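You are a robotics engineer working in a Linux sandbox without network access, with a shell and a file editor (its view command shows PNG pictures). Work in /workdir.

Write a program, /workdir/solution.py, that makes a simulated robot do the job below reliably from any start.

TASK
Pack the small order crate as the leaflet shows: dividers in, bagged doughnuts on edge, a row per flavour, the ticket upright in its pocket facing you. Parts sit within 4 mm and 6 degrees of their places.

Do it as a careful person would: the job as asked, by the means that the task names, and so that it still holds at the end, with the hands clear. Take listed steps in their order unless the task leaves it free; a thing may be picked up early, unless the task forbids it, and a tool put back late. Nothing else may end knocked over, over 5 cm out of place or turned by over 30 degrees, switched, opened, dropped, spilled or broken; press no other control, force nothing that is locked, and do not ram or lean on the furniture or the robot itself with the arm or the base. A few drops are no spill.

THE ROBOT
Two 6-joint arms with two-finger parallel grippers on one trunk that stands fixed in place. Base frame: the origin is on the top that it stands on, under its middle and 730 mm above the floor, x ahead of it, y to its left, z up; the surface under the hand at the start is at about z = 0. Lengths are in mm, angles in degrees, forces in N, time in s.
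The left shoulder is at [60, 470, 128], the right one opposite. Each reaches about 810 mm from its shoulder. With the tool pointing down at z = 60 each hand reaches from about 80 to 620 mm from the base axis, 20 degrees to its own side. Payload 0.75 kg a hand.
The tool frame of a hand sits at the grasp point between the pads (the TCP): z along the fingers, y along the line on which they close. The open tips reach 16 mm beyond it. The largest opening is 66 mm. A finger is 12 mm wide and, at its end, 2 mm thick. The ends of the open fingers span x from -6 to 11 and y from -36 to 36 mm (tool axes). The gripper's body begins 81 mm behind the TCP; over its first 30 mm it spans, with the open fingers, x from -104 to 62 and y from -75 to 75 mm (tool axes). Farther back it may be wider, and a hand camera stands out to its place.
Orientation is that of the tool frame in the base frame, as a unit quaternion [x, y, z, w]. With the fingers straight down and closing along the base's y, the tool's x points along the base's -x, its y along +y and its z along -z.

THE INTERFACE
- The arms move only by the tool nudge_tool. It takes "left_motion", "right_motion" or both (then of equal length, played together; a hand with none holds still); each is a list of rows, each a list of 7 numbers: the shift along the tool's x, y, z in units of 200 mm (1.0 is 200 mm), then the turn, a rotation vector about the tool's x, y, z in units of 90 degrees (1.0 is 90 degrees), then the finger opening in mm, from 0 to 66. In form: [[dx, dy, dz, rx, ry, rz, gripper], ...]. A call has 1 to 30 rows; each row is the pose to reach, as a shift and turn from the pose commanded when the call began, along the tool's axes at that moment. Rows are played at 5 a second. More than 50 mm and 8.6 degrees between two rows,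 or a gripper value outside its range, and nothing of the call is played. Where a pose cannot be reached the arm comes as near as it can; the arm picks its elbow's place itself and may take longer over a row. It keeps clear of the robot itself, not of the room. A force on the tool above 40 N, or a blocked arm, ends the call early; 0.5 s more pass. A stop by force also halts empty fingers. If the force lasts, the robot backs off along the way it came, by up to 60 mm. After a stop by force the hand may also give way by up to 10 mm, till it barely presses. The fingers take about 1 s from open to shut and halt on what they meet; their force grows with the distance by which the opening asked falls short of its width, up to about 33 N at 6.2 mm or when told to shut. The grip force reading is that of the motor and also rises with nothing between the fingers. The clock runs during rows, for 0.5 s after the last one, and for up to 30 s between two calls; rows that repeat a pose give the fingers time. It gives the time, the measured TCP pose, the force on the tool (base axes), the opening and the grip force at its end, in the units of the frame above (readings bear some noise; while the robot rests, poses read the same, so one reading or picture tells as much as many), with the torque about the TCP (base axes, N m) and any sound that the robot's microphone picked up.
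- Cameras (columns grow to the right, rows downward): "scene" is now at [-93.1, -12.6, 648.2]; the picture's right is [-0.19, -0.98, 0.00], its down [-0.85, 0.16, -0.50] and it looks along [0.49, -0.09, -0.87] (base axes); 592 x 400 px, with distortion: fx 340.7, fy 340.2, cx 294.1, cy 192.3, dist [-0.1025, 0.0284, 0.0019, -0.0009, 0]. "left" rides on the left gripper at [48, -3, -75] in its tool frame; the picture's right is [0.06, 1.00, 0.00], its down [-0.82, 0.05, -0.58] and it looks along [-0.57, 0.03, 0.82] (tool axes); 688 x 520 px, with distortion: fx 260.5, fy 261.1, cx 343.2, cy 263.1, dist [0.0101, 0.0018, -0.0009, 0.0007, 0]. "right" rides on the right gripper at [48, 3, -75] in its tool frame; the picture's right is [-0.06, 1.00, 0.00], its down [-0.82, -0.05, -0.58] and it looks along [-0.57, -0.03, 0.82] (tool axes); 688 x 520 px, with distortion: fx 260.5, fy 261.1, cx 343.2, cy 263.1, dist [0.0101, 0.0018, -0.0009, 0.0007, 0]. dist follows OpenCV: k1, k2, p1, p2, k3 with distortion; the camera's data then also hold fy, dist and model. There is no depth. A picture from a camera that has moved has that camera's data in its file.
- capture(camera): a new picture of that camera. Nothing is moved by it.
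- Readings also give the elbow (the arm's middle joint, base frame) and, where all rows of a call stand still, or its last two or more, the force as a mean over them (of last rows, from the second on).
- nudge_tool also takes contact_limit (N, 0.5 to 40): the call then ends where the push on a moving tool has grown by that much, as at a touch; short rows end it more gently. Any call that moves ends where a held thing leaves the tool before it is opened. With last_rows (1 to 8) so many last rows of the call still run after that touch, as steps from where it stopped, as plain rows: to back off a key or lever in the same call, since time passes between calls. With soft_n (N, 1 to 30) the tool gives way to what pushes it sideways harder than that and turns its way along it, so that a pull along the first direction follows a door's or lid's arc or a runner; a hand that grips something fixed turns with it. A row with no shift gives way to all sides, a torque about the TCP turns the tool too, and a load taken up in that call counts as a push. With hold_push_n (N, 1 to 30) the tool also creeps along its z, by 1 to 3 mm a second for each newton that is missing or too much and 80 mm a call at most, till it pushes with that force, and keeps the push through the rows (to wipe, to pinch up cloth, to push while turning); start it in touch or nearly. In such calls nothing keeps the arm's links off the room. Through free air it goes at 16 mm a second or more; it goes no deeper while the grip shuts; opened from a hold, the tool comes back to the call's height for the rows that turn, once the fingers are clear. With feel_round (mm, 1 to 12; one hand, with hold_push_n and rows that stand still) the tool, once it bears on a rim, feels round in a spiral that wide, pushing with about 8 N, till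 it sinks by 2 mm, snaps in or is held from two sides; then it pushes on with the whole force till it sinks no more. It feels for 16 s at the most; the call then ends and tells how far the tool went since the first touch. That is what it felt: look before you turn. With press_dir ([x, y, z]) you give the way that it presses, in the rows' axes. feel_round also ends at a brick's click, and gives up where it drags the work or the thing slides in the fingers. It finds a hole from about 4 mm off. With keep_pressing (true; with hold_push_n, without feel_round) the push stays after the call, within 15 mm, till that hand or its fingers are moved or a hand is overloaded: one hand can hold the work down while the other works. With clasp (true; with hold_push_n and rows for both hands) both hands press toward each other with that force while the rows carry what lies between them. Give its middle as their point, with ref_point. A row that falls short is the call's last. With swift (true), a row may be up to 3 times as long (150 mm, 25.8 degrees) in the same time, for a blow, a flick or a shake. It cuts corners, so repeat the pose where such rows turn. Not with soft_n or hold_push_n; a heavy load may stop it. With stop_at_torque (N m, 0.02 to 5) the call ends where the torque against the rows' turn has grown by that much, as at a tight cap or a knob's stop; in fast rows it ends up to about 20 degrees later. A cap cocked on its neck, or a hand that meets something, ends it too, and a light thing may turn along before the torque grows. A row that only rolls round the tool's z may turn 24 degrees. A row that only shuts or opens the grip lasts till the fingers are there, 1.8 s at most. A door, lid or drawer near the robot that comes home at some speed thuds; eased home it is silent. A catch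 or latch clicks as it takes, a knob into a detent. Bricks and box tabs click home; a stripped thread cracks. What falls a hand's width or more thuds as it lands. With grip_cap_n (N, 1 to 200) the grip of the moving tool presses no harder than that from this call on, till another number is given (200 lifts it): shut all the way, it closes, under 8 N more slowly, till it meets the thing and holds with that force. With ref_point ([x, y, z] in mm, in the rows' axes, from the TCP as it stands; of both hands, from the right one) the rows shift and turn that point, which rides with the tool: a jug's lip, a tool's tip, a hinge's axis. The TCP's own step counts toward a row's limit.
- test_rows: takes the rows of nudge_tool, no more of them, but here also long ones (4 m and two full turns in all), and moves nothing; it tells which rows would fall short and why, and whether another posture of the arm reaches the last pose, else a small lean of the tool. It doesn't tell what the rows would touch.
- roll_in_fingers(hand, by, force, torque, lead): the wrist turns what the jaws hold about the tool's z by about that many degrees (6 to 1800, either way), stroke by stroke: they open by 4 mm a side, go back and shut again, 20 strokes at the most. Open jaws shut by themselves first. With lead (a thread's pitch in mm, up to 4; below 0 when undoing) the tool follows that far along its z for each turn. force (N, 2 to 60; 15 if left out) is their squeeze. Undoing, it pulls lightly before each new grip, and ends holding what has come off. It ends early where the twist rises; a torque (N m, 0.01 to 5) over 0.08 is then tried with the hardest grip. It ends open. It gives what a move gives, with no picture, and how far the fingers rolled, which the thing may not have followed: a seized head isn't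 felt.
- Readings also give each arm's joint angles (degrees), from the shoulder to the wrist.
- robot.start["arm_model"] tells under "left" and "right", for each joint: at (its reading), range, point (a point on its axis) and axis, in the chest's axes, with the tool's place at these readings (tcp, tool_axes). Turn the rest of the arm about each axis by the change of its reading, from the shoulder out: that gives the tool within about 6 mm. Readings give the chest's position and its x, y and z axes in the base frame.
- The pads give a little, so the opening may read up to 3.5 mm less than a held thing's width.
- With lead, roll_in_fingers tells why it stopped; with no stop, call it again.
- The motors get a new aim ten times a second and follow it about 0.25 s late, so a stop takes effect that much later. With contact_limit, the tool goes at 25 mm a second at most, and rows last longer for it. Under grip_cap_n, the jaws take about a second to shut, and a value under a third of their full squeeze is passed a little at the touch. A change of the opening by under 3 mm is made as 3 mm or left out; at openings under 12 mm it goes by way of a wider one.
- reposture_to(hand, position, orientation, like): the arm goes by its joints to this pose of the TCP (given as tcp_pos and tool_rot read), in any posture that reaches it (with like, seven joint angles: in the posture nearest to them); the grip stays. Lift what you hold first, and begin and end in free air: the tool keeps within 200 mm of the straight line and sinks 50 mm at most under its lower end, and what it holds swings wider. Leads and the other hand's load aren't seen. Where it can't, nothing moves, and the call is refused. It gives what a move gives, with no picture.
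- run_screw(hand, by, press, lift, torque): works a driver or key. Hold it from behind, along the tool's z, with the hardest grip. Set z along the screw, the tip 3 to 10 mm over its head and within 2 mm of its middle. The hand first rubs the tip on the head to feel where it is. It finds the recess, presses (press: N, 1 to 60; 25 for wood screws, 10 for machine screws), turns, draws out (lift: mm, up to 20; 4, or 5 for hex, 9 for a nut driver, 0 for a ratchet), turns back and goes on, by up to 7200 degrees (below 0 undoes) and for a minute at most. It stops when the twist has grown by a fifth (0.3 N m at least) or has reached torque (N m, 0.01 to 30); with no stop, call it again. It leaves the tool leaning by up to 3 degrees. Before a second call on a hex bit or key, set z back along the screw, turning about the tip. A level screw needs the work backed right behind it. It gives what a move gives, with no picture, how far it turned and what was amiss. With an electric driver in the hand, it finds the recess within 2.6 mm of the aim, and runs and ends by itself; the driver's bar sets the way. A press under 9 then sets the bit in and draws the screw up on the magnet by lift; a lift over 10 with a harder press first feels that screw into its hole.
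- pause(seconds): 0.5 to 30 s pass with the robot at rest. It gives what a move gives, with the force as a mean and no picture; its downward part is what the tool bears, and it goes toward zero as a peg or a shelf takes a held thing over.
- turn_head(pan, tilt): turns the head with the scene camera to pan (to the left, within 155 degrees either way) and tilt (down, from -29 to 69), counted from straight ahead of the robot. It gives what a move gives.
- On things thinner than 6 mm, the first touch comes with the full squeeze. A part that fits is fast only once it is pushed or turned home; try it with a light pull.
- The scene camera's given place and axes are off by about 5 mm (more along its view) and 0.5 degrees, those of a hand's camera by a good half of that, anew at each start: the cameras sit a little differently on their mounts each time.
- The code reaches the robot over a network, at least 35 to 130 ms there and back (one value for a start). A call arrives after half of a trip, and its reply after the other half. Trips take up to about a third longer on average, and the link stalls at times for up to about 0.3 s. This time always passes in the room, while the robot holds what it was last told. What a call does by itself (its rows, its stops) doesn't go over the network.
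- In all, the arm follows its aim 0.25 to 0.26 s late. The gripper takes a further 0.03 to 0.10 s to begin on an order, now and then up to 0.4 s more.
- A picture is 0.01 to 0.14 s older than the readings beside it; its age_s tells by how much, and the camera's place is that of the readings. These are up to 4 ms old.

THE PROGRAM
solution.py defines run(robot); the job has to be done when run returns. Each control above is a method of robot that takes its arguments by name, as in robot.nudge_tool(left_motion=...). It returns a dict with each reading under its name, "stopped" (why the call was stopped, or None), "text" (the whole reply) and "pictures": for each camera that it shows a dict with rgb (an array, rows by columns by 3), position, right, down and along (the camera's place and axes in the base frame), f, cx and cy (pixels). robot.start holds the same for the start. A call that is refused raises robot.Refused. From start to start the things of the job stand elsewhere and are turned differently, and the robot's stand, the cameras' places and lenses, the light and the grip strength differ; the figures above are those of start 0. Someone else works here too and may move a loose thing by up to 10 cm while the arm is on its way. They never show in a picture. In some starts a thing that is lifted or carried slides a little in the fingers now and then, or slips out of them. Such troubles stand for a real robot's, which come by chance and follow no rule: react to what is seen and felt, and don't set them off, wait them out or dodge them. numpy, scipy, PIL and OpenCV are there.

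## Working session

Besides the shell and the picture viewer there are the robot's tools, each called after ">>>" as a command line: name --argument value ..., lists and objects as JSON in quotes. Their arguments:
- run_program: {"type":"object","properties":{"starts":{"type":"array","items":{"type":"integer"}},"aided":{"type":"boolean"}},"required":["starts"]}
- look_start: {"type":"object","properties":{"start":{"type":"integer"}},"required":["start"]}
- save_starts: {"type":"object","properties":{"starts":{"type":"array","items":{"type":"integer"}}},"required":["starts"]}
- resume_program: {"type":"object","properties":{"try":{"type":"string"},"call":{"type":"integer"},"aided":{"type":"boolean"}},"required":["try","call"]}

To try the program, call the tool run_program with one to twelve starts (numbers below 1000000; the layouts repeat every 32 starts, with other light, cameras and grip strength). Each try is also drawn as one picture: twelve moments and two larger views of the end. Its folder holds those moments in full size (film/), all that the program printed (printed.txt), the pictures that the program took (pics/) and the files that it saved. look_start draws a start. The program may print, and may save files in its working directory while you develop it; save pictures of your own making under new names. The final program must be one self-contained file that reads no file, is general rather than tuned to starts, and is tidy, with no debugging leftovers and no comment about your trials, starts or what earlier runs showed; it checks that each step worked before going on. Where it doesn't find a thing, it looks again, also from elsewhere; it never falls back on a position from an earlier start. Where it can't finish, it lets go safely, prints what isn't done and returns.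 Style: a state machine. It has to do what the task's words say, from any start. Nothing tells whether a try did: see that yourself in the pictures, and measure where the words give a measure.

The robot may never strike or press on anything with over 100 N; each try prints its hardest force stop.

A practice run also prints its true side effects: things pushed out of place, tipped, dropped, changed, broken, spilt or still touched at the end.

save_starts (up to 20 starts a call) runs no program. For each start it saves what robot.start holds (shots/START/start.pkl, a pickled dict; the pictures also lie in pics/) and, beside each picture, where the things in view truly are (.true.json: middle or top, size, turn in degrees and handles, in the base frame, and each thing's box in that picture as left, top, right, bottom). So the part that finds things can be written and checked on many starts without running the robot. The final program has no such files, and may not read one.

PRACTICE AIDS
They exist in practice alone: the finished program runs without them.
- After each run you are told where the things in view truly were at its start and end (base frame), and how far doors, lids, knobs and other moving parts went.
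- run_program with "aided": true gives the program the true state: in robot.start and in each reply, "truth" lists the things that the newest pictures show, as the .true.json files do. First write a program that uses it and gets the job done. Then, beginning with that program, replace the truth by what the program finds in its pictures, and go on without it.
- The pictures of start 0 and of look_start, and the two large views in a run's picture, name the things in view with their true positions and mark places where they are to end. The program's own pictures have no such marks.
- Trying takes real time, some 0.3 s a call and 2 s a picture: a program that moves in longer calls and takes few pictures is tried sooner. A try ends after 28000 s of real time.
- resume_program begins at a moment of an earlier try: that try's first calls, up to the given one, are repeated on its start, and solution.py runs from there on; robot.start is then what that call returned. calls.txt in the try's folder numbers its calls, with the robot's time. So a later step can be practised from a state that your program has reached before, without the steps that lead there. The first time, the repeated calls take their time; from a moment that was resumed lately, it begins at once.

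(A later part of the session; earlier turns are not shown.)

```bash
cd /workdir && sed -n 1,310p parts/p8_job.py
```

```text
# ---------------------------------------------------------------------------- the job

HOME = np.array([0.0, -20, 95, 0, 75, 0])
TUCKED = np.array([-10.0, 90, 0, 100])
HEAD_TURNS = (((0, 60), (42, 58), (-42, 58)), ((15, 50), (70, 62), (-70, 62), (-15, 68)))
DITHER = ((0, 0), (0, 1.2), (0, -1.2), (1.2, 0), (-1.2, 0), (0, 2.4), (0, -2.4))
PATIENCE = 10       # troubles in a row before the job is given up
MOST_PLANS = 100
MOST_SEATINGS = 3   # of one place


class Job:
    """The states of the job. Each is a method that returns the name of the next."""

    def __init__(self, robot):
        self.robot = robot
        self.balances = {camera: Balance() for camera in ("scene", *SIDES)}
        first = {side: View(side, robot.start["pictures"][side], self.balances[side]) for side in SIDES}
        self.calibration = Calibration({side: inv(reading_of(robot.start, side)) @ first[side].stated for side in SIDES})
        self.arms = {side: Arm(robot, side, self.calibration) for side in SIDES}
        self.views, self.clutter, self.calibrated = [], None, False
        self.crate = Part(KINDS["crate"], None)
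        self.parts, self.trays, self.holders = [], [], {}
        self.suspects, self.lost_at = [], None
        self.packed, self.seatings, self.failures = [], Counter(), []
        self.plan, self.grip, self.held_shape, self.seat = NO_PLAN, None, None, None
        self.plans = self.troubles = self.misses = 0

    # ------------------------------------------------------------------ what is known

    @property
    def arm(self):
        return self.arms[self.plan.side]

    @property
    def load(self):
        return NO_LOAD if self.grip is None else load_of(self.plan.part.kind, self.grip)

    def things(self, without=None):
        """The kind and the pose of the crate and of each part, loose or packed."""
        loose = [(part.kind, part.pose) for part in [self.crate] + self.parts if part is not without and part.pose is not None]
        return loose + [(place.kind, self.crate.pose @ place.pose) for place in self.packed]

    def doughnuts(self):
        return [pose for kind, pose in self.things() if kind.name in FLAVOURS]

    def bodies(self, without=None):
        pieces = [(piece, pose) for kind, pose in self.things(without) for piece in kind.pieces]
        return pieces + [(TRAY, tray) for tray in self.trays] + list(self.holders.values())

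    def planner(self, without=None):
        if without is None and self.grip is not None:
            without = self.plan.part
        return Planner(self.calibration, Room(self.clutter, self.bodies(without)), self.failures)

    def open_places(self):
        """The empty places of the first step of the leaflet that has any."""
        steps = ([place for place in step if place not in self.packed] for step in STEPS)
        return next((places for places in steps if places), [])

    def wanted(self, name):
        return sum(place.kind.name == name for place in PLACES if place not in self.packed)

    def missing(self):
        """The flavours of which fewer doughnuts are known than are wanted."""
        return [name for name in FLAVOURS if sum(part.kind.name == name for part in self.parts) < self.wanted(name)]

    def holding(self):
        kind = self.plan.part.kind
        return kind.width / 2 - 0.7 < self.arm.width < kind.width + (18 if self.plan.hold.state == "scoop" else 6)

    def distrust_hold(self, cost):
        self.failures.append((self.plan.side, self.plan.part.pose @ self.plan.hold.tool, cost))

    def lose_track(self, pose):
        """Forgets the doughnut of the plan, which is to be sought about this pose."""
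        self.parts.remove(self.plan.part)
        self.lost_at = pose[:3, 3]
        self.suspects = [self.lost_at]

    # ------------------------------------------------------------------ seeing

    def look(self, camera):
        view = View(camera, self.robot.capture(camera=camera)["pictures"][camera], self.balances[camera])
        if self.grip is not None and camera == self.plan.side and self.plan.part.kind.name in FLAVOURS:
            bag = view.pixels(apply(inv(self.grip @ self.calibration.mount(camera)), 1.15 * BUN))
            view.maps["hand"] = np.maximum(view["robot"], filled(view.rgb.shape[:2], bag))
        return self.calibration.correct(view)

    def see_fingers(self, view, opening):
        """Learns from the fingers how the camera sits on the hand."""
        expected = self.calibration.expect(lambda: inv(self.calibration.mount(view.camera)), spread(0.1, 0.1, 0.1, 0.02, 0.02, 0.02))
        found = fit(view, finger_shape(opening), *expected[:2])
        note(self, "fingers", view, found)
        if found.share > 0.4:
            self.calibration.learn(expected, found)

    def see_crate(self, view, least, rounds=3):
        """Learns from the crate; gives its pose as this view has it, or None if it does not show."""
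        def model():
            return inv(self.calibration.camera(view)) @ self.calibration.crate()

        lever = carry(inv(model()))
        expected = self.calibration.expect(model, lever @ Calibration.UNMODELLED @ lever.T)
        dividers = [place.pose for place in STEPS[0] if place in self.packed and place is not self.plan.place]
        found = fit(view, divided(crate_shape, dividers), *expected[:2], divided(crate_outline, dividers), rounds)
        note(self, "crate", view, found, expected[0])
        if found.share < least:
            return None
        self.calibration.learn(expected, found)
        self.crate.pose = self.calibration.crate()
        return self.calibration.correct(view).pose @ found.pose

    def follow_crate(self, view, least=0.38):
        """The pose of the crate, which may have been nudged, in a view of a hand."""
        for sigma, sigma_yaw, rounds, share in ((1.5, 0.6, 3, 0.55), (8, 4, 9, least)):
            self.calibration.loosen_crate(sigma, sigma_yaw)
            crate = self.see_crate(view, share, rounds)
            if crate is not None:
                return crate
        raise Trouble("the crate is not where it was")

    def follow_part(self, part, sigma, sigma_yaw):
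        """Corrects, with the working hand's camera, the pose of a loose part."""
        view = self.look(self.plan.side)
        if part is self.crate:
            self.follow_crate(view, 0.33)
            return
        found = recognise(view, part.kind.loose_look, part.pose, on_table(sigma, sigma_yaw), 3)
        note(self, "part", view, found, part.pose)
        if found.score < (0.15 if part.fallen else 0.22):
            raise Trouble(f"the {part.kind.name} is not where it was")
        part.pose = found.pose

    def follow_grip(self, view):
        """Corrects how the part sits in the fingers, where it may have slid or swung."""
        kind, mount = self.plan.part.kind, self.calibration.mount(view.camera)
        if not self.holding():
            raise Trouble(f"the {kind.name} has left the fingers")
        guess, pinch = inv(self.grip @ mount), self.grip @ frame(PINCH)

        def fitted(swung, along, down, swing):
            doubt = carry(pinch) @ spread(along, 0.2, down, 0.3, swing, 0.3) @ carry(pinch).T
            return fit(view, self.held_shape, guess @ pinch @ turn(1, swung) @ inv(pinch), doubt, rounds=3)

        still = fitted(0, 0.7, 0.7, 0.4)
        slid = max((fitted(swung, 4, 6, 7) for swung in ((0,) if still.share > 0.2 else (0, -20, 20))), key=lambda f: f.score)
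        moved_by = norm(apply(inv(guess) @ slid.pose, kind.body) - kind.body, axis=1).mean()
        found = slid if slid.score > still.score + 5 and moved_by > 1.7 + kind.width / 40 else still
        note(self, "held", view, found, guess, still, slid)
        if found.share > 0.2:
            self.grip = inv(mount @ found.pose)

    def has_entered(self, depth):
        """Whether both ends of the held part are so far inside their place; one may have caught on the rim and swung."""
        place, kind = self.plan.place, self.plan.part.kind
        self.follow_grip(self.look(self.plan.side))
        feet = apply(place.pose @ inv(self.seat) @ self.arm.tool @ inv(self.grip), kind.body[kind.body[:, 2] < 0])
        note(self, "feet", None, feet[::2, 2] - place.mouth)
        return feet[:, 2].max() < place.mouth - depth

    def verify(self, views, places, slack):
        """Counts a part as loose again if it does not sit in its place, going by the view that shows it best."""
        crates = [self.follow_crate(view) for view in views]
        for place in places:
            seats = [crate @ place.pose for crate in crates]
            fits = [recognise(view, place.kind.packed_look, seat, on_table(3, 4), 3) for view, seat in zip(views, seats)]
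            best = np.argmax([found.score for found in fits])
            miss = between(seats[best], fits[best].pose)
            note(self, "check", views[best], fits[best], seats[best], place)
            if fits[best].score < 0.08:
                self.packed.remove(place)
                self.lost_at = seats[best][:3, 3]
                raise Trouble(f"{place.name} is not in its place")
            if (norm(miss[:2]) > slack or abs(miss[5]) > 5) and self.seatings[place] < MOST_SEATINGS:
                self.packed.remove(place)
                self.parts.append(Part(place.kind, fits[best].pose))

    def look_around(self, thoroughly):
        """Takes new views of the table: with the head, and if need be with the hands too."""
        self.views = []
        for pan, tilt in HEAD_TURNS[0] + HEAD_TURNS[1] * thoroughly:
            self.robot.turn_head(pan=pan, tilt=tilt)
            self.views.append(self.look("scene"))
        if self.clutter is None:
            self.clutter = clutter_of(self.views, [])
        for side, waist, roll in product(SIDES * thoroughly, (0, 45, 90), (0, 160)):
            joints = np.r_[waist * -np.sign(SHOULDERS[side][1]), TUCKED, roll]
            if self.grip is None and self.planner().strain(side, joints) < 3:
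                self.go(side, joints)
                self.views.append(self.look(side))

    def spot_crate(self):
        """Finds the crate anew in the views."""
        before = self.crate.pose
        for view in self.views:
            pose = find_crate(view)
            if pose is not None:
                flipped = before is not None and abs(wrap(yaw_of(pose) - yaw_of(before))) > 90
                self.calibration.set_crate(pose @ turn(2, 180 * flipped), 12, 1.5)
                if self.see_crate(view, 0.25) is not None:
                    return
        raise Trouble("the crate is not in sight")

    def spot(self, count, apart, avoid, finder, *arguments):
        """The poses, `apart` from each other and from those to `avoid`, of what a finder finds in the views.

        The head's views come first; those of the hands only make up the count.
        """
        poses = []
        for from_head in (True, False):
            if from_head or len(poses) < count:
                fits = [found for view in self.views if (view.camera == "scene") == from_head for found in finder(view, *arguments)]
                poses += [found.pose for found in distinct(fits, apart) if all(gap(found.pose, other) > apart for other in poses + avoid)]
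        return poses

    def spot_doughnuts(self, before, packed):
        """Finds the doughnuts that stand where they stood `before`; one that seems new is only suspected."""
        self.suspects = []
        for flavour in FLAVOURS:
            for pose in self.spot(self.wanted(flavour), 35, packed, find_doughnuts, flavour):
                same = [old for old in before if old.kind.name == flavour and gap(old.pose, pose) < 18]
                if same or not before or flavour == "blueberry":
                    raised = any(covers(TRAY, tray, pose) for tray in self.trays)
                    self.parts += same[:1] or [Part(KINDS[flavour], upright(pose, 36 + TRAY[0, 2] * raised))]
                else:
                    self.suspects.append(pose[:3, 3])
        self.parts += [old for old in before if old.fallen and old not in self.parts]
        for view in self.views:
            if view.camera == "scene":
                mark_strays(view, self.doughnuts())
                self.suspects += [spot for spot in blobs(view, "stray", 35, 400, 9000) if self.clutter[tuple(cells_of(spot))] < 140]
        if self.lost_at is not None:
            self.suspects.sort(key=lambda spot: norm((spot - self.lost_at)[:2]))
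            self.suspects.insert(sum(norm((spot - self.lost_at)[:2]) < 170 for spot in self.suspects), self.lost_at)
        self.suspects = [found.pose[:3, 3] for found in distinct([Fit(frame(spot), None, -k, 0) for k, spot in enumerate(self.suspects)], 45)][:5]

    def map_table(self):
        """Finds the loose things in the views, and how high the rest may be."""
        self.views = [self.calibration.correct(view) for view in self.views]
        before, self.parts = self.parts, []
        packed = [self.crate.pose @ place.pose for place in self.packed]
        self.trays = self.spot(0, 160, [], find_trays, self.crate.pose)
        self.spot_doughnuts(before, packed)
        count = self.wanted("divider")
        for pose in self.spot(1, 100, [self.crate.pose], find_dividers, count)[:1] if count else []:
            self.parts += [Part(KINDS["divider"], pose @ shift(y=offset)) for offset in divider_offsets(count)]
            if count == 2:
                self.holders["divider"] = DIVIDER_HOLDER, pose
        others = packed + [part.pose for part in self.parts] + [pose for name, (_, pose) in self.holders.items() if name != "ticket"]
        for pose in self.spot(1, 42, others, find_tickets)[:1] if self.wanted("ticket") else []:
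            self.parts.append(Part(KINDS["ticket"], pose @ turn(2, 180 * (yaw_of(pose) > 0))))
            self.holders["ticket"] = TICKET_BLOCK, pose
        self.clutter = np.minimum(clutter_of(self.views, self.bodies()), self.clutter if before else np.inf)
        note(self, "map", None, None)

    # ------------------------------------------------------------------ moving

    def go(self, side, joints):
        """Moves an arm through the open, once the other is out of its way."""
        for arm, end in [(other, HOME) for other in self.arms.values() if other.side != side] + [(self.arms[side], joints)]:
            if abs(arm.goal - end).max() > 0.5:
                arm.travel(self.planner().route(arm.side, arm.goal, end, self.load if arm.side == self.plan.side else NO_LOAD))

    def go_to(self, side, tool):
        self.go(side, self.calibration.joints(side, tool))

    def above(self, tool, rise):
        high = self.planner().above(self.plan.side, tool, rise, self.load)[1]
        if high is None:
            raise Trouble("the place is out of reach")
        return high

    def withdraw(self, rise, way=Z):
        """Goes straight out from between things, then on to the height for carrying."""
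        start = frame(35 * way) @ self.calibration.tool(self.plan.side, self.arm.goal)
        self.arm.glide(start, 5, free=False)
        high = self.planner().above(self.plan.side, start, rise - 35 * way[2], self.load)[1]
        self.arm.glide(shift(z=rise - 35 * way[2]) @ start if high is None else high, 12)

    def view_of(self, side, middle, distance, tilt, lean, roll):
        """Takes a view of a point with a hand that is, as far as it can be, tilted across its arm and leant along it."""
        way, planner = middle - SHOULDERS[side], self.planner()
        base = frame(middle) @ turn(2, np.arctan2(way[1], way[0]) / RAD)
        poses = [(((leant - lean) / 30) ** 2 + 3 * (1 - share), base @ turn(0, tilt * share) @ turn(1, -leant) @ DOWN @ turn(2, roll) @ shift(25, 0, -distance))
                 for leant in range(-20, 65, 5) for share in (1, 0.5, 0)]
        self.go_to(side, min(poses, key=lambda pair: pair[0] + planner.strain_at(side, pair[1]))[1])
        return self.look(side)

    def view_crate(self, side, tilt=0, roll=0):
        return self.view_of(side, apply(self.crate.pose, 40 * Z), 190, tilt, 0, roll)

    def nearest_first(self):
        return sorted(SIDES, key=lambda side: gap(frame(SHOULDERS[side]), self.crate.pose))

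    # ------------------------------------------------------------------ the states

    def start(self):
        for arm in self.arms.values():
            arm.travel([np.r_[arm.goal[0], TUCKED, arm.goal[5]], HOME])
        return "survey"

    def survey(self):
        if self.clutter is not None:
            self.go(SIDES[0], HOME)
        self.look_around(thoroughly=self.troubles > 2)
        self.spot_crate()
        if not self.calibrated:
            self.clutter = clutter_of(self.views, self.bodies())
            return "calibrate"
```

```bash
cd /workdir && sed -n 311,610p parts/p8_job.py
```

```text
        if self.grip is None:
            self.map_table()
        return "choose"

    def calibrate(self):
        """Each hand looks at its fingers and, from three sides, at the crate."""
        pocket = 0
        for side in self.nearest_first():
            sightings = 0
            for tilt, roll, opening in ((0, 0, 66), (14, 50, 41), (-14, -50, 54), (10, -25, 66), (-10, 25, 48)):
                if sightings < 3:
                    self.arms[side].opening = opening
                    view = self.view_crate(side, tilt, roll)
                    self.see_fingers(view, self.arms[side].width)
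                    self.views.append(view)
                    crate = self.see_crate(view, 0.55, 9)
                    if crate is not None:
                        sightings += 1
                        pocket += sum(sign * shown(view, "blue", crate, (0, sign * 101, 71), (30, 1.5, 1)) for sign in (1, -1))
            if sightings < 2:
                raise Trouble(f"the {side} camera does not make out the crate")
        note(self, "pocket", None, pocket)
        self.calibration.state[Calibration.CRATE][2] += 180 * (pocket < 0)
        self.crate.pose, self.calibrated = self.calibration.crate(), True
        self.map_table()
        return "choose"

    def choose(self):
        places = self.open_places()
        self.plans += 1
        if not places:
            return "inspect"
        if self.plans > MOST_PLANS:
            return "give_up"
        if self.grip is not None:
            return self.choose_for_held(places)
        if self.suspects and self.missing():
            return "examine"
        if not self.packed and abs(wrap(yaw_of(self.crate.pose) - POCKET_FAR)) > 15:
            tickets = [part for part in self.parts if part.kind.name == "ticket"]
            plan = self.planner(self.crate).turning(self.crate, tickets)
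        else:
            plan = self.choose_part(places)
        note(self, "plan", None, plan)
        if plan.cost > HOPELESS:
            raise Trouble("no arm can make the next move")
        self.plan, self.misses = plan, 0
        return "approach"

    def choose_part(self, places):
        """What lies loose in the crate comes first, then a fallen doughnut unless it is hard to get at."""
        kind, crate = places[0].kind, self.crate.pose
        parts = [part for part in self.parts if part.kind is kind or part.fallen and self.wanted(part.kind.name)]
        if not parts:
            raise Trouble(f"no {kind.name} is in sight")
        inside = [part for part in parts if covers(self.crate.kind.body, crate, part.pose)]
        parts = inside[:1] or parts
        places = [place for place in places if all(gap(part.pose, crate @ place.pose) > 45 for part in inside[1:])] or places
        plan = cheapest(self.planner(part).righting(part, next(place for place in PLACES if place.kind is part.kind), crate)
                        for part in parts if part.fallen)
        standing_parts = [part for part in parts if not part.fallen]
        if plan.cost > 4 * RELAY_COST and standing_parts:
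            move = self.planner().next_move(standing_parts, places, crate)
            return move if move.cost < HOPELESS else plan
        return plan

    def choose_for_held(self, places):
        """Packs what is in the hand if it can; else it goes on to its stop, or back to where it stood."""
        planner, held = self.planner(), self.plan._replace(cost=0, hold=self.plan.hold._replace(tool=self.grip))
        plan = cheapest(planner.packing([held], place, self.crate.pose) for place in places if place.kind is held.part.kind)
        if plan.cost < HOPELESS and held.hold.square and self.misses < len(DITHER):
            self.plan = plan._replace(hold=self.plan.hold)
            return "align"
        if self.plan.place:
            self.distrust_hold(4)
            self.plan = self.plan._replace(goal=held.part.pose, place=None)
        return "set_down"

    def examine(self):
        """Looks closely, from three sides, where a missing doughnut is suspected."""
        near = np.r_[self.suspects.pop(0)[:2], 50]
        side = min(SIDES, key=lambda side: abs(norm((near - SHOULDERS[side])[:2]) - 340))
        self.arms[side].opening = 66
        views = [self.view_of(side, near, 170, tilt, lean, 0) for tilt, lean in ((25, 15), (0, -15), (-25, 15))]
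        fits = {flavour: find_fallen(views, flavour, near, self.doughnuts()) for flavour in self.missing()}
        flavour = max(fits, key=lambda name: fits[name].score)
        note(self, "examine", None, (views, flavour, near, self.doughnuts(), fits[flavour]))
        if fits[flavour].score > 0.2:
            self.parts.append(Part(KINDS[flavour], settled(fits[flavour].pose)))
        return "choose"

    def approach(self):
        """Looks at the part from above; plans anew if it is not as it was thought to be."""
        part, hold = self.plan.part, self.plan.hold
        before = part.pose
        self.arm.opening = part.kind.opening
        self.go_to(self.plan.side, self.above(part.pose @ hold.tool @ shift(z=-50), rise_of(part.kind, part.pose) - 40))
        self.follow_part(part, 7, 10)
        if gap(before, part.pose) > 20 or norm(between(before, part.pose)[3:]) > 12:
            return "choose"
        tools = [shift(z=height) @ part.pose @ hold.tool for height in (50, 25, -2)]
        if not all(within_limits(self.calibration.joints(self.plan.side, tool)) for tool in tools) or not self.arm.allows(tools):
            self.distrust_hold(HOPELESS)
            return "choose"
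        return hold.state

    def grasp(self):
        part, hold, arm = self.plan.part, self.plan.hold, self.arm
        tips = apply(part.pose @ hold.tool, [(PINCH[0], side * (part.kind.opening / 2 + 6), -4) for side in (-1, 1)])
        up = unit(Z - part.pose[2, 1] * part.pose[:3, 1])
        if self.planner(part).room.clearance(np.c_[tips, (6, 6)]) < 6:
            arm.opening = min(part.kind.opening, part.kind.width + 8)
        arm.glide(frame(25 * up) @ part.pose @ hold.tool @ shift(z=-25), 12)
        self.follow_part(part, 2, 3)
        self.distrust_hold(4)
        arm.settle(frame((30 + 10 * (part is self.crate)) * up) @ part.pose @ hold.tool)
        if not arm.lower(part.pose @ hold.tool, 3):
            raise Trouble(f"the fingers landed on the {part.kind.name}")
        arm.rest()
        arm.grip(0, part.kind.force)
        note(self, "grasp", None, arm.width)
        if not self.holding():
            raise Trouble(f"the fingers missed the {part.kind.name}")
        self.failures.pop()
        self.grip = hold.tool @ moved(between(part.pose @ hold.tool, arm.tool) * ([1, 0, 1, 0, 1, 0] if hold.square else 1))
        self.held_shape = part.kind.held_shape
        if part.kind.name in FLAVOURS and hold.square:
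            view = self.look(arm.side)
            note(self, "reference", view, None, inv(self.grip @ self.calibration.mount(arm.side)))
            self.held_shape = tailored(view, self.held_shape, inv(self.grip @ self.calibration.mount(arm.side)))
        self.withdraw(rise_of(part.kind, part.pose))
        return "align" if self.plan.place else "set_down"

    def scoop(self):
        """Tips a flat doughnut up: one finger presses on its far half and goes on, till the other has it from below."""
        part, hold, arm = self.plan.part, self.plan.hold, self.arm
        arm.opening = 66
        arm.glide(shift(z=35) @ part.pose @ hold.tool, 12)
        self.follow_part(part, 2, 3)
        self.distrust_hold(1)
        start = part.pose @ hold.tool
        arm.settle(start)
        arm.stroke(30 * unit(start[:3, 2] * (1, 1, 0)), 4)
        note(self, "stroke", None, change_of(inv(start) @ arm.tool))
        arm.grip(0, 5)
        note(self, "scoop", None, arm.width)
        if not self.holding():
            arm.grip(66)
            self.withdraw(rise_of(part.kind, part.pose), unit(Z - start[:3, 2]))
            self.lose_track(part.pose)
            return "choose"
        corners_apart = 2 * norm(DOUGHNUT_PIECES[0][-1, 1:])
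        askew = (np.arccos(part.kind.width / corners_apart) - np.arccos(arm.width / corners_apart)) / RAD
        self.grip = hold.held @ turn(0, askew * np.sign(start[2, 1])) @ shift(z=12 * (askew < 8))
        self.withdraw(rise_of(part.kind, part.pose))
        return "set_down"

    def drag(self):
        """Slides a flat doughnut along with the fingertips."""
        part, hold, arm = self.plan.part, self.plan.hold, self.arm
        arm.opening = 20
        arm.glide(shift(z=35) @ part.pose @ hold.tool, 12)
        self.distrust_hold(2)
        arm.settle(part.pose @ hold.tool)
        arm.stroke((self.plan.goal - part.pose)[:3, 3], 5)
        arm.rest()
        self.withdraw(rise_of(part.kind, part.pose))
        self.lose_track(self.plan.goal)
        return "choose"

    def set_down(self):
        part, goal, arm = self.plan.part, self.plan.goal, self.arm
        self.go_to(arm.side, self.above(goal @ self.grip, rise_of(part.kind, goal)))
        if part is not self.crate and self.plan.hold.square:
            self.follow_grip(self.look(arm.side))
        note(self, "carried", None, None)
        arm.glide(shift(z=25) @ goal @ self.grip, 10)
        arm.lower(shift(z=-1) @ goal @ self.grip, 4)
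        arm.rest()
        righted, part.pose = part.fallen, levelled(arm.tool @ inv(self.grip), goal)
        arm.grip(66 if righted else part.kind.opening)
        self.grip = None
        self.withdraw(rise_of(part.kind, goal), unit(Z - righted * arm.tool[:3, 2]))
        if righted:
            self.lose_track(part.pose)
        if part is self.crate:
            self.calibration.set_crate(part.pose, 5, 3)
            self.follow_crate(self.view_crate(arm.side))
        return "choose"

    def align(self):
        """Brings the part over its place, and sees how the two lie to each other."""
        place, arm, kind = self.plan.place, self.arm, self.plan.part.kind
        seat = min((place.pose @ side for side in kind.turns), key=lambda pose: abs(between(self.plan.goal, self.crate.pose @ pose)[5]))
        aside, over = (shift(z=rise_of(kind, seat)) @ self.crate.pose @ step @ seat @ self.grip for step in (place.aside, SAME))
        self.go_to(arm.side, aside if self.planner().strain_at(arm.side, aside, self.load) < 5 else over)
        view = self.look(arm.side)
        self.seat = self.follow_crate(view) @ seat
        self.follow_grip(view)
        if not arm.allows([self.seat @ shift(z=height) @ self.grip for height in (50, 25, -2)]):
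            self.distrust_hold(HOPELESS)
            self.misses = len(DITHER)
            return "choose"
        return "insert"

    def insert(self):
        place, arm, kind = self.plan.place, self.arm, self.plan.part.kind
        depth = place.mouth - place.pose[2, 3] - kind.body[:, 2].min()
        seat = self.seat @ shift(*DITHER[self.misses])

        def tool(height):
            return seat @ shift(z=height) @ self.grip

        for _ in range(3):
            arm.settle(tool(depth + 7))
            miss = change_of(inv(seat @ shift(z=depth + 7)) @ arm.tool @ inv(self.grip))
            if abs(miss[1]) < 0.7 and abs(miss[0]) < 1.5:
                break
        note(self, "hover", None, miss)
        entered = arm.lower(tool(depth - 12), 5) and self.has_entered(4)
        note(self, "entered", None, entered)
        seated = entered and (arm.lower(tool(0), 1.5) or arm.tool[2, 3] - tool(0)[2, 3] < 4)
        note(self, "seated", None, seated)
        arm.rest()
        if not self.holding():
            raise Trouble(f"the {kind.name} has left the fingers")
        if not seated:
            arm.glide(tool(depth + 20), 5, free=False)
            self.misses += 1
            return "align" if self.misses < len(DITHER) else "choose"
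        arm.grip(max(kind.width + 6, 14))
        self.parts.remove(self.plan.part)
        self.packed.append(place)
        self.seatings[place] += 1
        self.grip = None
        self.withdraw(75)
        return "check"

    def check(self):
        self.verify([self.look(self.plan.side)], [self.plan.place], 3.0)
        self.troubles = 0
        return "choose"

    def inspect(self):
        """Looks the whole crate over once more."""
        side = self.nearest_first()[0]
        self.arms[side].opening = 66
        self.verify([self.view_crate(side, tilt, roll) for tilt, roll in ((10, 35), (-10, -35))], PLACES, 4.0)
        return "choose" if self.open_places() else "finish"

    def recover(self):
        """Frees the working hand from whatever it is among."""
        if self.plan.side:
            arm = self.arm
            arm.rest()
            dropped = self.grip is not None and not self.holding()
            if dropped:
                self.grip = None
            if self.grip is None and self.plan.part in self.parts and self.plan.part.kind.name in FLAVOURS:
                self.lose_track(arm.tool if dropped else self.plan.part.pose)
            if self.grip is None and arm.opening == 0:
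                arm.grip(self.plan.part.kind.opening)
            if arm.tool[2, 3] < 150:
                self.withdraw(max(170 - arm.tool[2, 3], 40))
            if self.grip is None:
                self.plan = NO_PLAN
        return "survey" if self.troubles <= PATIENCE else "give_up"

    def give_up(self):
        """Puts back what is in the hand."""
        if self.grip is not None:
            if self.plan.place:
                self.plan = self.plan._replace(goal=self.plan.part.pose, place=None)
            self.set_down()
        return "finish"

    def finish(self):
        if self.clutter is not None:
            self.go(SIDES[0], HOME)
        return "report"

    def report(self):
        missing = [place.name for place in PLACES if place not in self.packed]
        print(f"Not done: {', '.join(missing)}." if missing else "The crate is packed.")


def run(robot):
    job, state = Job(robot), "start"
    while state:
        try:
            state = getattr(job, state)()
        except (Trouble, robot.Refused) as trouble:
            note(job, "TROUBLE", None, f"{state}: {trouble}")
            print(f"Trouble in the state {state}: {trouble}.")
            job.troubles += 1
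            state = "recover" if job.troubles <= PATIENCE + 3 else "report"
```

```bash
cd /workdir && cat parts/p6_plan.py
```

```text
# ---------------------------------------------------------------------------- the room

TALLEST, LOW = 280, 10


def cells_of(points):
    return np.clip(np.round((points[..., :2] - GRID[0, 0, :2]) / CELL).astype(int), 0, np.array(GRID.shape[:2]) - 1)


def footprint(body, pose):
    return filled(GRID.shape[:2], cells_of(apply(pose, body))[:, ::-1])


def column(x, y, radius, height):
    """A body and its pose."""
    ring = radius * np.array([(np.cos(angle), np.sin(angle), 0) for angle in np.arange(0, 360, 30) * RAD])
    return np.r_[ring, ring + Z * height], shift(x, y)


ROBOT_FEET = [column(0, 0, 58, 15), column(0, 0, 30, 700),
              *(column(x, y, *size) for x, y, _ in SHOULDERS.values() for size in ((115, 25), (80, 175)))]


def clutter_of(views, bodies):
    """How high anything but these bodies can stand on each cell, going by its outline in the views.

    Only cells that were seen bare get 0. Wide things are taken to lean back, as leaflets do, and
    walls to stand just beyond the table, except behind the robot.
    """
    heights = np.full(GRID.shape[:2], TALLEST)
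    for view in views:
        known = view["table"] > 0.5
        if view.camera == "scene":
            known |= grown(grown(view["robot"], -9), 9) > 0
            for corners in (apply(inv(view.pose) @ pose, body) for body, pose in bodies + ROBOT_FEET):
                if corners[:, 2].min() > 30:
                    known |= grown(filled(known.shape, view.pixels(corners)), 5) > 0
        view.maps["known"] = grown(known, -2).astype(np.float32)
        for height in range(0, TALLEST, LOW):
            unsure = heights > height
            clear = view.sample("known" if height else "table", view.project(GRID[unsure] + Z * height)) > 0.5
            heights[unsure] = np.where(clear, height, heights[unsure])
    rows, columns = np.nonzero(grown(grown(heights == 0, -3), 3))
    table, room = np.zeros((2, *heights.shape), bool)
    table[rows.min() + 3:rows.max() - 2, columns.min() + 3:columns.max() - 2] = True
    room[:rows.max() + 5, max(columns.min() - 4, 0):columns.max() + 5] = True
    taken = grown(grown((heights > LOW) & table, -1), 1) > 0
    rank = np.arange(len(heights))[:, None]
    depth = (rank - np.maximum.accumulate(rank * ~taken, 0)) * CELL
    limit = np.where(grown(grown(taken, -10), 14), 30 + 1.5 * depth, 130) * taken
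    bridged = cv2.morphologyEx(np.minimum(heights, np.maximum(limit, LOW)).astype(np.float32), cv2.MORPH_CLOSE, np.ones((1, 55)))
    return np.where(room, bridged * grown(grown(heights > 0, -1), 1), 1000)


class Room:
    """Tells how far balls, given as rows of x, y, z and radius, are from everything that stands about."""

    def __init__(self, clutter, bodies):
        heights = clutter.copy()
        for body, pose in bodies + ROBOT_FEET:
            heights = np.maximum(heights, footprint(body, pose) * apply(pose, body)[:, 2].max())
        self.heights = np.ceil(heights / LOW) * LOW
        self.levels = np.unique(self.heights)
        self.distances = np.stack([signed_distance(self.heights >= level) for level in self.levels], -1)

    def clearance(self, balls):
        aside, above = self.distances[tuple(cells_of(balls).T)], balls[:, 2:3] - self.levels
        distances = np.where((aside > 0) & (above > 0), np.hypot(aside, above), np.maximum(aside, above))
        return (distances.min(1) - balls[:, 3]).min()


def signed_distance(mask):
    outside, inside = (cv2.distanceTransform(part.astype(np.uint8), cv2.DIST_L2, 5) for part in (~mask, mask))
    return np.clip(np.where(mask, 0.5 - inside, outside - 0.5), -400, 400) * CELL


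def finger_balls(opening):
    return np.array([(PINCH[0], side * (opening / 2 + radius), z, radius) for side in (-1, 1) for z, radius in ((13, 2), (0, 4.5), (-15, 8), (-30, 11))])


GRIPPER_BALLS = np.array([*((x, y, -98, 19) for x in (-13, 16) for y in (-56, -20, 20, 56)),
                          (-85, 0, -102, 22), (-50, 0, -115, 22), (45, 0, -92, 18),
                          *((0, side * y, z, radius) for side in (-1, 1) for y, z, radius in ((48, -68, 16), (40, -42, 11))),
                          (0, 0, -145, 36), (0, 0, -200, 38)], float)


def balls_of(side, joints, load):
    """The arm as balls; `load` holds more of them, in the tool's axes."""
    shoulder, elbow, wrist, tool = links(side, joints)
    corner = apply(shoulder, Z * UPPER_ARM[2])
    limbs = [(shoulder[:3, 3] + corner) / 2, corner, *np.linspace(elbow[:3, 3], wrist[:3, 3], 6)[:-1]]
    hand = np.r_[GRIPPER_BALLS, load]
    return np.r_[np.c_[limbs, np.full(len(limbs), 32)], np.c_[apply(tool, hand[:, :3]), hand[:, 3]]]


# ---------------------------------------------------------------------------- the job's parts and their places

PINCH = np.array([5.0, 0, 13])      # where the pads press, in the tool's axes
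TIPS = np.array([7.6, 0, 16.5])     # between the ends of the fingers
SCOOP_ROLL = 20
SAME, HALF_TURN = np.eye(4), turn(2, 180)
CARRYING_HEIGHT = 103.0             # of a carried part's foot
POCKET_FAR = -90                    # the crate's yaw when its pocket is on the far side
NO_LOAD = np.zeros((0, 4))

# A hold is a pose of the tool in a part's axes; a `square` one is exact enough for packing. `state` is the state that
# takes it, `held` the tool's pose once it has, and `rest` the way in which the part then stands when it is put down.
Hold = namedtuple("Hold", "tool square cost state held rest")
Kind = namedtuple("Kind", "name body pieces loose_look packed_look held_shape holds turns width opening force")


class Place:
    """Where a part belongs, in the crate's axes, the height at which it enters, and how far aside it shows best."""

    def __init__(self, name, kind, pose, mouth, aside=SAME):
        self.name, self.kind, self.pose, self.mouth, self.aside = name, kind, pose, mouth, aside


def holds_at(pinch, leans, tilts=(0,), turns=(SAME, HALF_TURN), spins=(SAME,)):
    holds = []
    for side, spin, tilt, lean in product(turns, spins, tilts, leans):
        tool = side @ shift(*pinch) @ spin @ turn(0, tilt) @ turn(1, -lean) @ DOWN @ frame(-PINCH)
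        holds.append(Hold(tool, tilt == 0, (lean / 35) ** 2 * (1 if lean > 0 else 2) + (tilt / 15) ** 2, "grasp", tool, SAME))
    return holds


def fallen_holds():
    """Holds on a doughnut that lies anyhow; each quarter turn that it still lacks when put down adds to the cost.

    The fingers cannot span one that lies flat. It is scooped, best across its narrow edges: one
    fingertip starts over its far half, the other low in front of it.
    """
    face = turn(0, -90) @ shift(z=DOUGHNUT[-1, 1])
    scoop = face @ shift(0, 16, 7) @ turn(0, SCOOP_ROLL) @ shift(y=-33) @ DOWN
    holds = []
    for angle in (0, 90, -90, 180):
        ways = holds_at((0, 0, 14), range(-45, 46, 15), (0, -12, 12))
        ways += [Hold(side @ scoop @ spin @ frame(-TIPS), False, 3 + 6 * (abs(angle) == 90), "scoop", side @ DOWN @ spin @ shift(x=-TIPS[0]), SAME)
                 for side, spin in product((SAME, HALF_TURN), repeat=2)]
        rest = turn(1, angle)
        holds += [Hold(rest.T @ way.tool, False, way.cost + abs(angle) / 15, way.state, rest.T @ way.held, rest) for way in ways]
    for side, spin, lean in product((SAME, HALF_TURN), range(0, 360, 90), (0, 25)):
        tool = side @ face @ shift(z=7) @ turn(2, spin) @ turn(1, -lean) @ DOWN @ frame(-TIPS)
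        holds.append(Hold(tool, False, 3 + lean / 25, "drag", tool, SAME))
    return holds


DOUGHNUT_HOLDS = holds_at((0, 0, 18), (0, 10, 20, 30, -12, -24), (0, -10, 10, -20, 20))
FALLEN_HOLDS = fallen_holds()
CRATE_HOLDS = [*holds_at((0, -95, 45), (0, 15, -15), turns=(SAME,), spins=(SAME, HALF_TURN)),
               *(hold._replace(cost=hold.cost + 3) for hold in holds_at((123.5, 0, 45), (0, 15, -15), spins=(turn(2, 90), turn(2, -90))))]
KINDS = {kind.name: kind for kind in (
    Kind("crate", box(125, 100, 0, 73), CRATE_PIECES, None, None, None, CRATE_HOLDS, (SAME,), 3, 22, 200),
    Kind("divider", DIVIDER, [DIVIDER], LOOKS["divider"], LOOKS["divider"], held_card_shape(DIVIDER, "blue"),
         holds_at((-42, 0, 24), (0, 10, 20, 30)), (SAME, HALF_TURN), 4, 22, 200),
    Kind("ticket", TICKET, [TICKET], LOOKS["ticket in block"], LOOKS["ticket"], held_card_shape(TICKET, "paper"),
         holds_at((-8, 0, 19), range(0, 60, 5)), (SAME,), 2, 22, 200),
    *(Kind(name, DOUGHNUT, DOUGHNUT_PIECES, LOOKS[name], LOOKS[name], LOOKS[name].shape,
           DOUGHNUT_HOLDS, (SAME, HALF_TURN), 41, 56, 4) for name in FLAVOURS))}

# The leaflet's steps in order, each with its places in the crate's axes.
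STEPS = [[Place(f"the {name} divider", KINDS["divider"], standing(x, 0, 41.3, 90), 69, shift(x=x / 2))
          for name, x in (("left", -SLOT_X), ("right", SLOT_X))],
         *([Place(f"the {name} {flavour} doughnut", KINDS[flavour], standing(x, y, 39.3, 0), 79)
            for name, y in (("near", -57), ("middle", 0), ("far", 57))] for flavour, x in zip(FLAVOURS, (-83, 0, 83))),
         [Place("the ticket", KINDS["ticket"], standing(0, 98.6, 79, 0), 73, shift(y=16))]]
PLACES = [place for step in STEPS for place in step]


class Part:
    """A loose thing on the table."""

    def __init__(self, kind, pose):
        self.kind, self.pose = kind, pose

    @property
    def fallen(self):
        return self.pose[2, 2] < 0.999

    @property
    def foot(self):
        return min(apply(self.pose, piece)[:, 2].min() for piece in self.kind.pieces)


def load_of(kind, tool):
    """A part as balls in the tool's axes, where `tool` is the tool's pose in the part's."""
    low, high = kind.body.min(0), kind.body.max(0)
    radius = (high[2] - low[2]) / 2
    spans = [np.linspace(-half, half, int(half / radius) + 1 + (half > 0)) for half in np.maximum(high[:2] - 0.9 * radius, 0)]
    centres = apply(inv(tool), list(product(*spans, [low[2] + radius])))
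    return np.c_[centres, np.full(len(centres), radius)]


def rise_of(kind, pose):
    """How far a part must go up to be carried over the others."""
    return max(CARRYING_HEIGHT - pose[2, 3] - kind.body[:, 2].min() + 30 * (kind.name == "crate"), 45)


# ---------------------------------------------------------------------------- planning

# `goal` is where the part is put; without a `place`, that is a stop on the table.
Plan = namedtuple("Plan", "cost side part hold goal place")
NO_PLAN = Plan(np.inf, None, None, None, None, None)
RELAY_COST, HOPELESS = 3.0, 40.0


def cheapest(plans):
    return min(plans, key=lambda plan: plan.cost, default=NO_PLAN)


class Planner:
    """Weighs the ways to move a part by how near they come to things and to the joints' ends.

    `failures` lists the arm, the tool's pose and the added cost of each hold that has failed.
    """

    def __init__(self, calibration, room, failures):
        self.calibration, self.room, self.failures = calibration, room, failures

    def strain(self, side, joints, load=NO_LOAD):
        slack = np.minimum(joints - JOINT_LOW, JOINT_HIGH - joints)
        if slack.min() < 0:
            return np.inf
        clearance = self.room.clearance(balls_of(side, joints + self.calibration.part(side, Calibration.ZEROS), load))
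        return 2 * (ramp(slack, 14, 0) ** 2).sum() + (max(15 - clearance, 0) / 7) ** 2

    def strain_at(self, side, tool, load=NO_LOAD):
        return self.strain(side, self.calibration.joints(side, tool), load)

    def above(self, side, tool, rise, load=NO_LOAD):
        """The cost and the pose of the tool that much higher, tipped along the arm if that is easier."""
        high, best = shift(z=rise) @ tool, (np.inf, None)
        across = unit(np.cross(high[:3, 3] - SHOULDERS[side], Z))
        for tip in (0, 10, -10, 20, -20, 30):
            if best[0] > (tip / 20) ** 2:
                tipped = high @ moved(np.r_[0, 0, 0, tip * across @ high[:3, :3]])
                best = min(best, ((tip / 20) ** 2 + self.strain_at(side, tipped, load), tipped), key=lambda pair: pair[0])
        return best

    def on_table(self, side, kind, pose, grip):
        """The cost of taking a part up, or putting it down, outside the crate."""
        tool = pose @ grip
        cost = self.strain_at(side, tool)
        if cost > HOPELESS or not within_limits(self.calibration.joints(side, shift(z=50) @ tool)):
            return np.inf
        return cost + self.above(side, tool, rise_of(kind, pose), load_of(kind, grip))[0]

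    def in_crate(self, side, kind, pose, hold):
        tool = pose @ hold.tool
        cost = self.strain_at(side, shift(z=rise_of(kind, pose)) @ tool, load_of(kind, hold.tool))
        return cost if cost > HOPELESS else cost + self.strain_at(side, tool)

    def taking(self, side, part, hold):
        """A plan with no goal yet."""
        tool = part.pose @ hold.tool
        cost = hold.cost + sum(added for other, failed, added in self.failures
                               if other == side and (abs(tool - failed) < (0.14, 0.14, 0.14, 15)).all())
        if part.fallen:
            fingers = finger_balls({"grasp": 46, "scoop": 66, "drag": 20}[hold.state])
            fingers[:, :3] = np.maximum(apply(tool, fingers[:, :3]), (-np.inf, -np.inf, part.foot + 16))
            steepness = tilt_of(-tool[:3, 2])
            cost += (steepness / 40) ** 2 + (max(3 - self.room.clearance(fingers), 0) / 2) ** 2 if steepness < 55 else np.inf
        return Plan(cost + self.on_table(side, part.kind, part.pose, hold.tool) if cost < HOPELESS else np.inf, side, part, hold, None, None)

    def takings(self, part, holds):
        plans = (self.taking(side, part, hold) for side, hold in product(SIDES, holds))
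        return [plan for plan in plans if plan.cost < HOPELESS]

    def square_takings(self, part):
        return self.takings(part, [hold for hold in part.kind.holds if hold.square])

    def packing(self, takings, place, crate):
        """The best of these takings carried on into a place."""
        goals = [crate @ place.pose @ side for side in place.kind.turns]
        return cheapest(plan._replace(cost=plan.cost + self.in_crate(plan.side, place.kind, goal, plan.hold), goal=goal, place=place)
                        for plan in takings for goal in goals)

    def setting_down(self, plan, pose):
        return cheapest(plan._replace(cost=plan.cost + self.on_table(plan.side, plan.part.kind, goal, plan.hold.held), goal=goal)
                        for goal in (pose @ side @ plan.hold.rest for side in plan.part.kind.turns))

    def onward(self, side, stop, place, crate):
        """The best next move of an arm with a doughnut at a stop."""
        if stop.fallen:
            return cheapest(self.taking(side, stop, hold) for hold in FALLEN_HOLDS if hold.state == "grasp")
        return self.packing([way for way in self.square_takings(stop) if way.side == side], place, crate)

    def relay(self, takings, place, crate):
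        """The best of these takings carried on to where an arm can take the part to its place."""
        firsts = [plan for side in SIDES for plan in sorted((plan for plan in takings if plan.side == side), key=lambda plan: plan.cost)[:2]]
        space = signed_distance(self.room.heights > 0)[::6, ::6].ravel()
        spots, plans = GRID[::6, ::6].reshape(-1, 3), []
        for first, second in product(firsts, SIDES):
            stretch = sum(((norm((spots - SHOULDERS[side])[:, :2], axis=1) - 380) / 150) ** 4 for side in (first.side, second))
            risk = ramp(space, 90, 50) + norm(spots - first.part.pose[:3, 3], axis=1) / (1000 if first.hold.state == "grasp" else 200)
            rank = np.where(space > 50, stretch + 3 * risk, np.inf)
            for k, yaw in product(np.argsort(rank)[:4], (0, 45, 90, 135)):
                plan = self.setting_down(first, standing(*spots[k, :2], 36, yaw)) if rank[k] < np.inf else NO_PLAN
                if plan.cost + risk[k] < cheapest(plans).cost:
                    plans.append(plan._replace(cost=plan.cost + risk[k] + self.onward(second, Part(place.kind, plan.goal), place, crate).cost))
        return cheapest(plans)

    def next_move(self, parts, places, crate):
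        """The easiest move of the best pairing of parts and places."""
        takings = [self.square_takings(part) for part in parts]
        plans = [[self.packing(ways, place, crate) for place in places] for ways in takings]
        costs = np.array([[min(plan.cost, HOPELESS, 2 * RELAY_COST + cheapest(ways).cost) for plan in row]
                          for ways, row in zip(takings, plans)])
        i, j = min(zip(*linear_sum_assignment(costs)), key=lambda pair: plans[pair[0]][pair[1]].cost)
        if plans[i][j].cost > RELAY_COST and places[j].kind.name in FLAVOURS:
            relay = self.relay(self.takings(parts[i], DOUGHNUT_HOLDS), places[j], crate)
            if relay.cost + RELAY_COST < plans[i][j].cost:
                return relay
        return plans[i][j]

    def dragging(self, part, takings):
        """The best way to slide a flat doughnut to where it can be scooped."""
        first = cheapest(takings)
        space = signed_distance(self.room.heights > part.foot + LOW + 2)
        rim = apply(part.pose, [(33 * x, 0, 33 * z) for x, z in product((-1, -0.5, 0, 0.5, 1), repeat=2)])
        least = min(space[tuple(cells_of(rim).T)].min() - 2, 4)
        bare = GRID[self.room.heights == 0]
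        scoops, plans = [hold for hold in FALLEN_HOLDS if hold.state == "scoop"], []
        for angle in range(0, 360 * (first.cost < HOPELESS), 30):
            for length in range(20, 150, 20):
                step = turn(2, angle) @ shift(x=length) @ turn(2, -angle)
                goal = step @ part.pose
                off_table = ((goal[:3, 3] < bare.min(0) + 60) | (goal[:3, 3] > bare.max(0) - 60))[:2].any()
                if off_table or space[tuple(cells_of(apply(step, rim)).T)].min() < least:
                    break
                onward = cheapest(self.takings(Part(part.kind, goal), scoops)).cost
                cost = first.cost + length / 60 + self.strain_at(first.side, goal @ first.hold.tool) + onward
                plans.append(first._replace(cost=cost, goal=goal))
        return cheapest(plans)

    def righting(self, part, place, crate):
        """The best next move toward standing a fallen doughnut up."""
        takings = self.takings(part, FALLEN_HOLDS)
        lifts = [plan for plan in takings if plan.hold.state != "drag"]
        drag = self.dragging(part, [plan for plan in takings if plan.hold.state == "drag"])
        return drag if drag.cost < cheapest(lifts).cost else self.relay(lifts, place, crate)

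    def turning(self, crate, tickets):
        """The best way to put the crate on a bare spot with its pocket on the far side."""
        hidden = footprint(crate.kind.body, crate.pose) | footprint(crate.kind.body, shift(x=35) @ crate.pose)
        bare = self.room.heights <= LOW * grown(hidden, 3)
        spots = {}
        for yaw in (POCKET_FAR, POCKET_FAR - 7, POCKET_FAR + 7):
            outline_cells = footprint(crate.kind.body, standing(*GRID[30, 30], yaw))[:61, :61].astype(np.uint8)
            space = cv2.erode(signed_distance(~bare), outline_cells)[::2, ::2]
            rank = 7 * ramp(space, 25, 0) ** 2 + (norm(GRID[::2, ::2] - (250, -40, 0), axis=-1) / 150) ** 2 + abs(yaw - POCKET_FAR) / 10
            spots.update({(*spot, yaw): cost for spot, cost in zip(GRID[::2, ::2][rank < 7], rank[rank < 7])})
        takings, plans = self.square_takings(crate), []
        ticket_ways = [way for ticket in tickets for way in self.square_takings(ticket)]
        for spot in sorted(spots, key=spots.get)[:45:3]:
            pose = standing(*spot)
            plan = cheapest(self.setting_down(way, pose) for way in takings)
            onward = min(self.packing(ticket_ways, PLACES[-1], pose).cost, 10)
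            plans.append(plan._replace(cost=plan.cost + onward + spots[spot]))
        return cheapest(plans)

    def route(self, side, start, end, load=NO_LOAD):
        """The postures through which to go from one to another."""
        def detours(joints):
            lifted = self.calibration.joints(side, shift(z=60) @ self.calibration.tool(side, joints))
            tucked = [np.array([joints[0], *middle, joints[5]]) for middle in ((-10, 90, 0, 100), (12, 68, 0, 100))]
            return [[], [lifted]] + [[posture] for posture in tucked] + [[lifted, tucked[0]]]

        def cost(postures):
            stages = [np.linspace(a, b, int(abs(b - a).max() / 5) + 2)[1:] for a, b in zip([start] + postures, postures)]
            return sum(0.02 + self.strain(side, joints, load) for joints in np.concatenate(stages)[:-1])

        best = (cost([end]), [end])
        for first, last in product(detours(start), detours(end)):
            if best[0] > 1 + 0.004 * abs(end - start).max():
                best = min(best, (cost(first + last[::-1] + [end]), first + last[::-1] + [end]), key=lambda pair: pair[0])
        return best[1]
```

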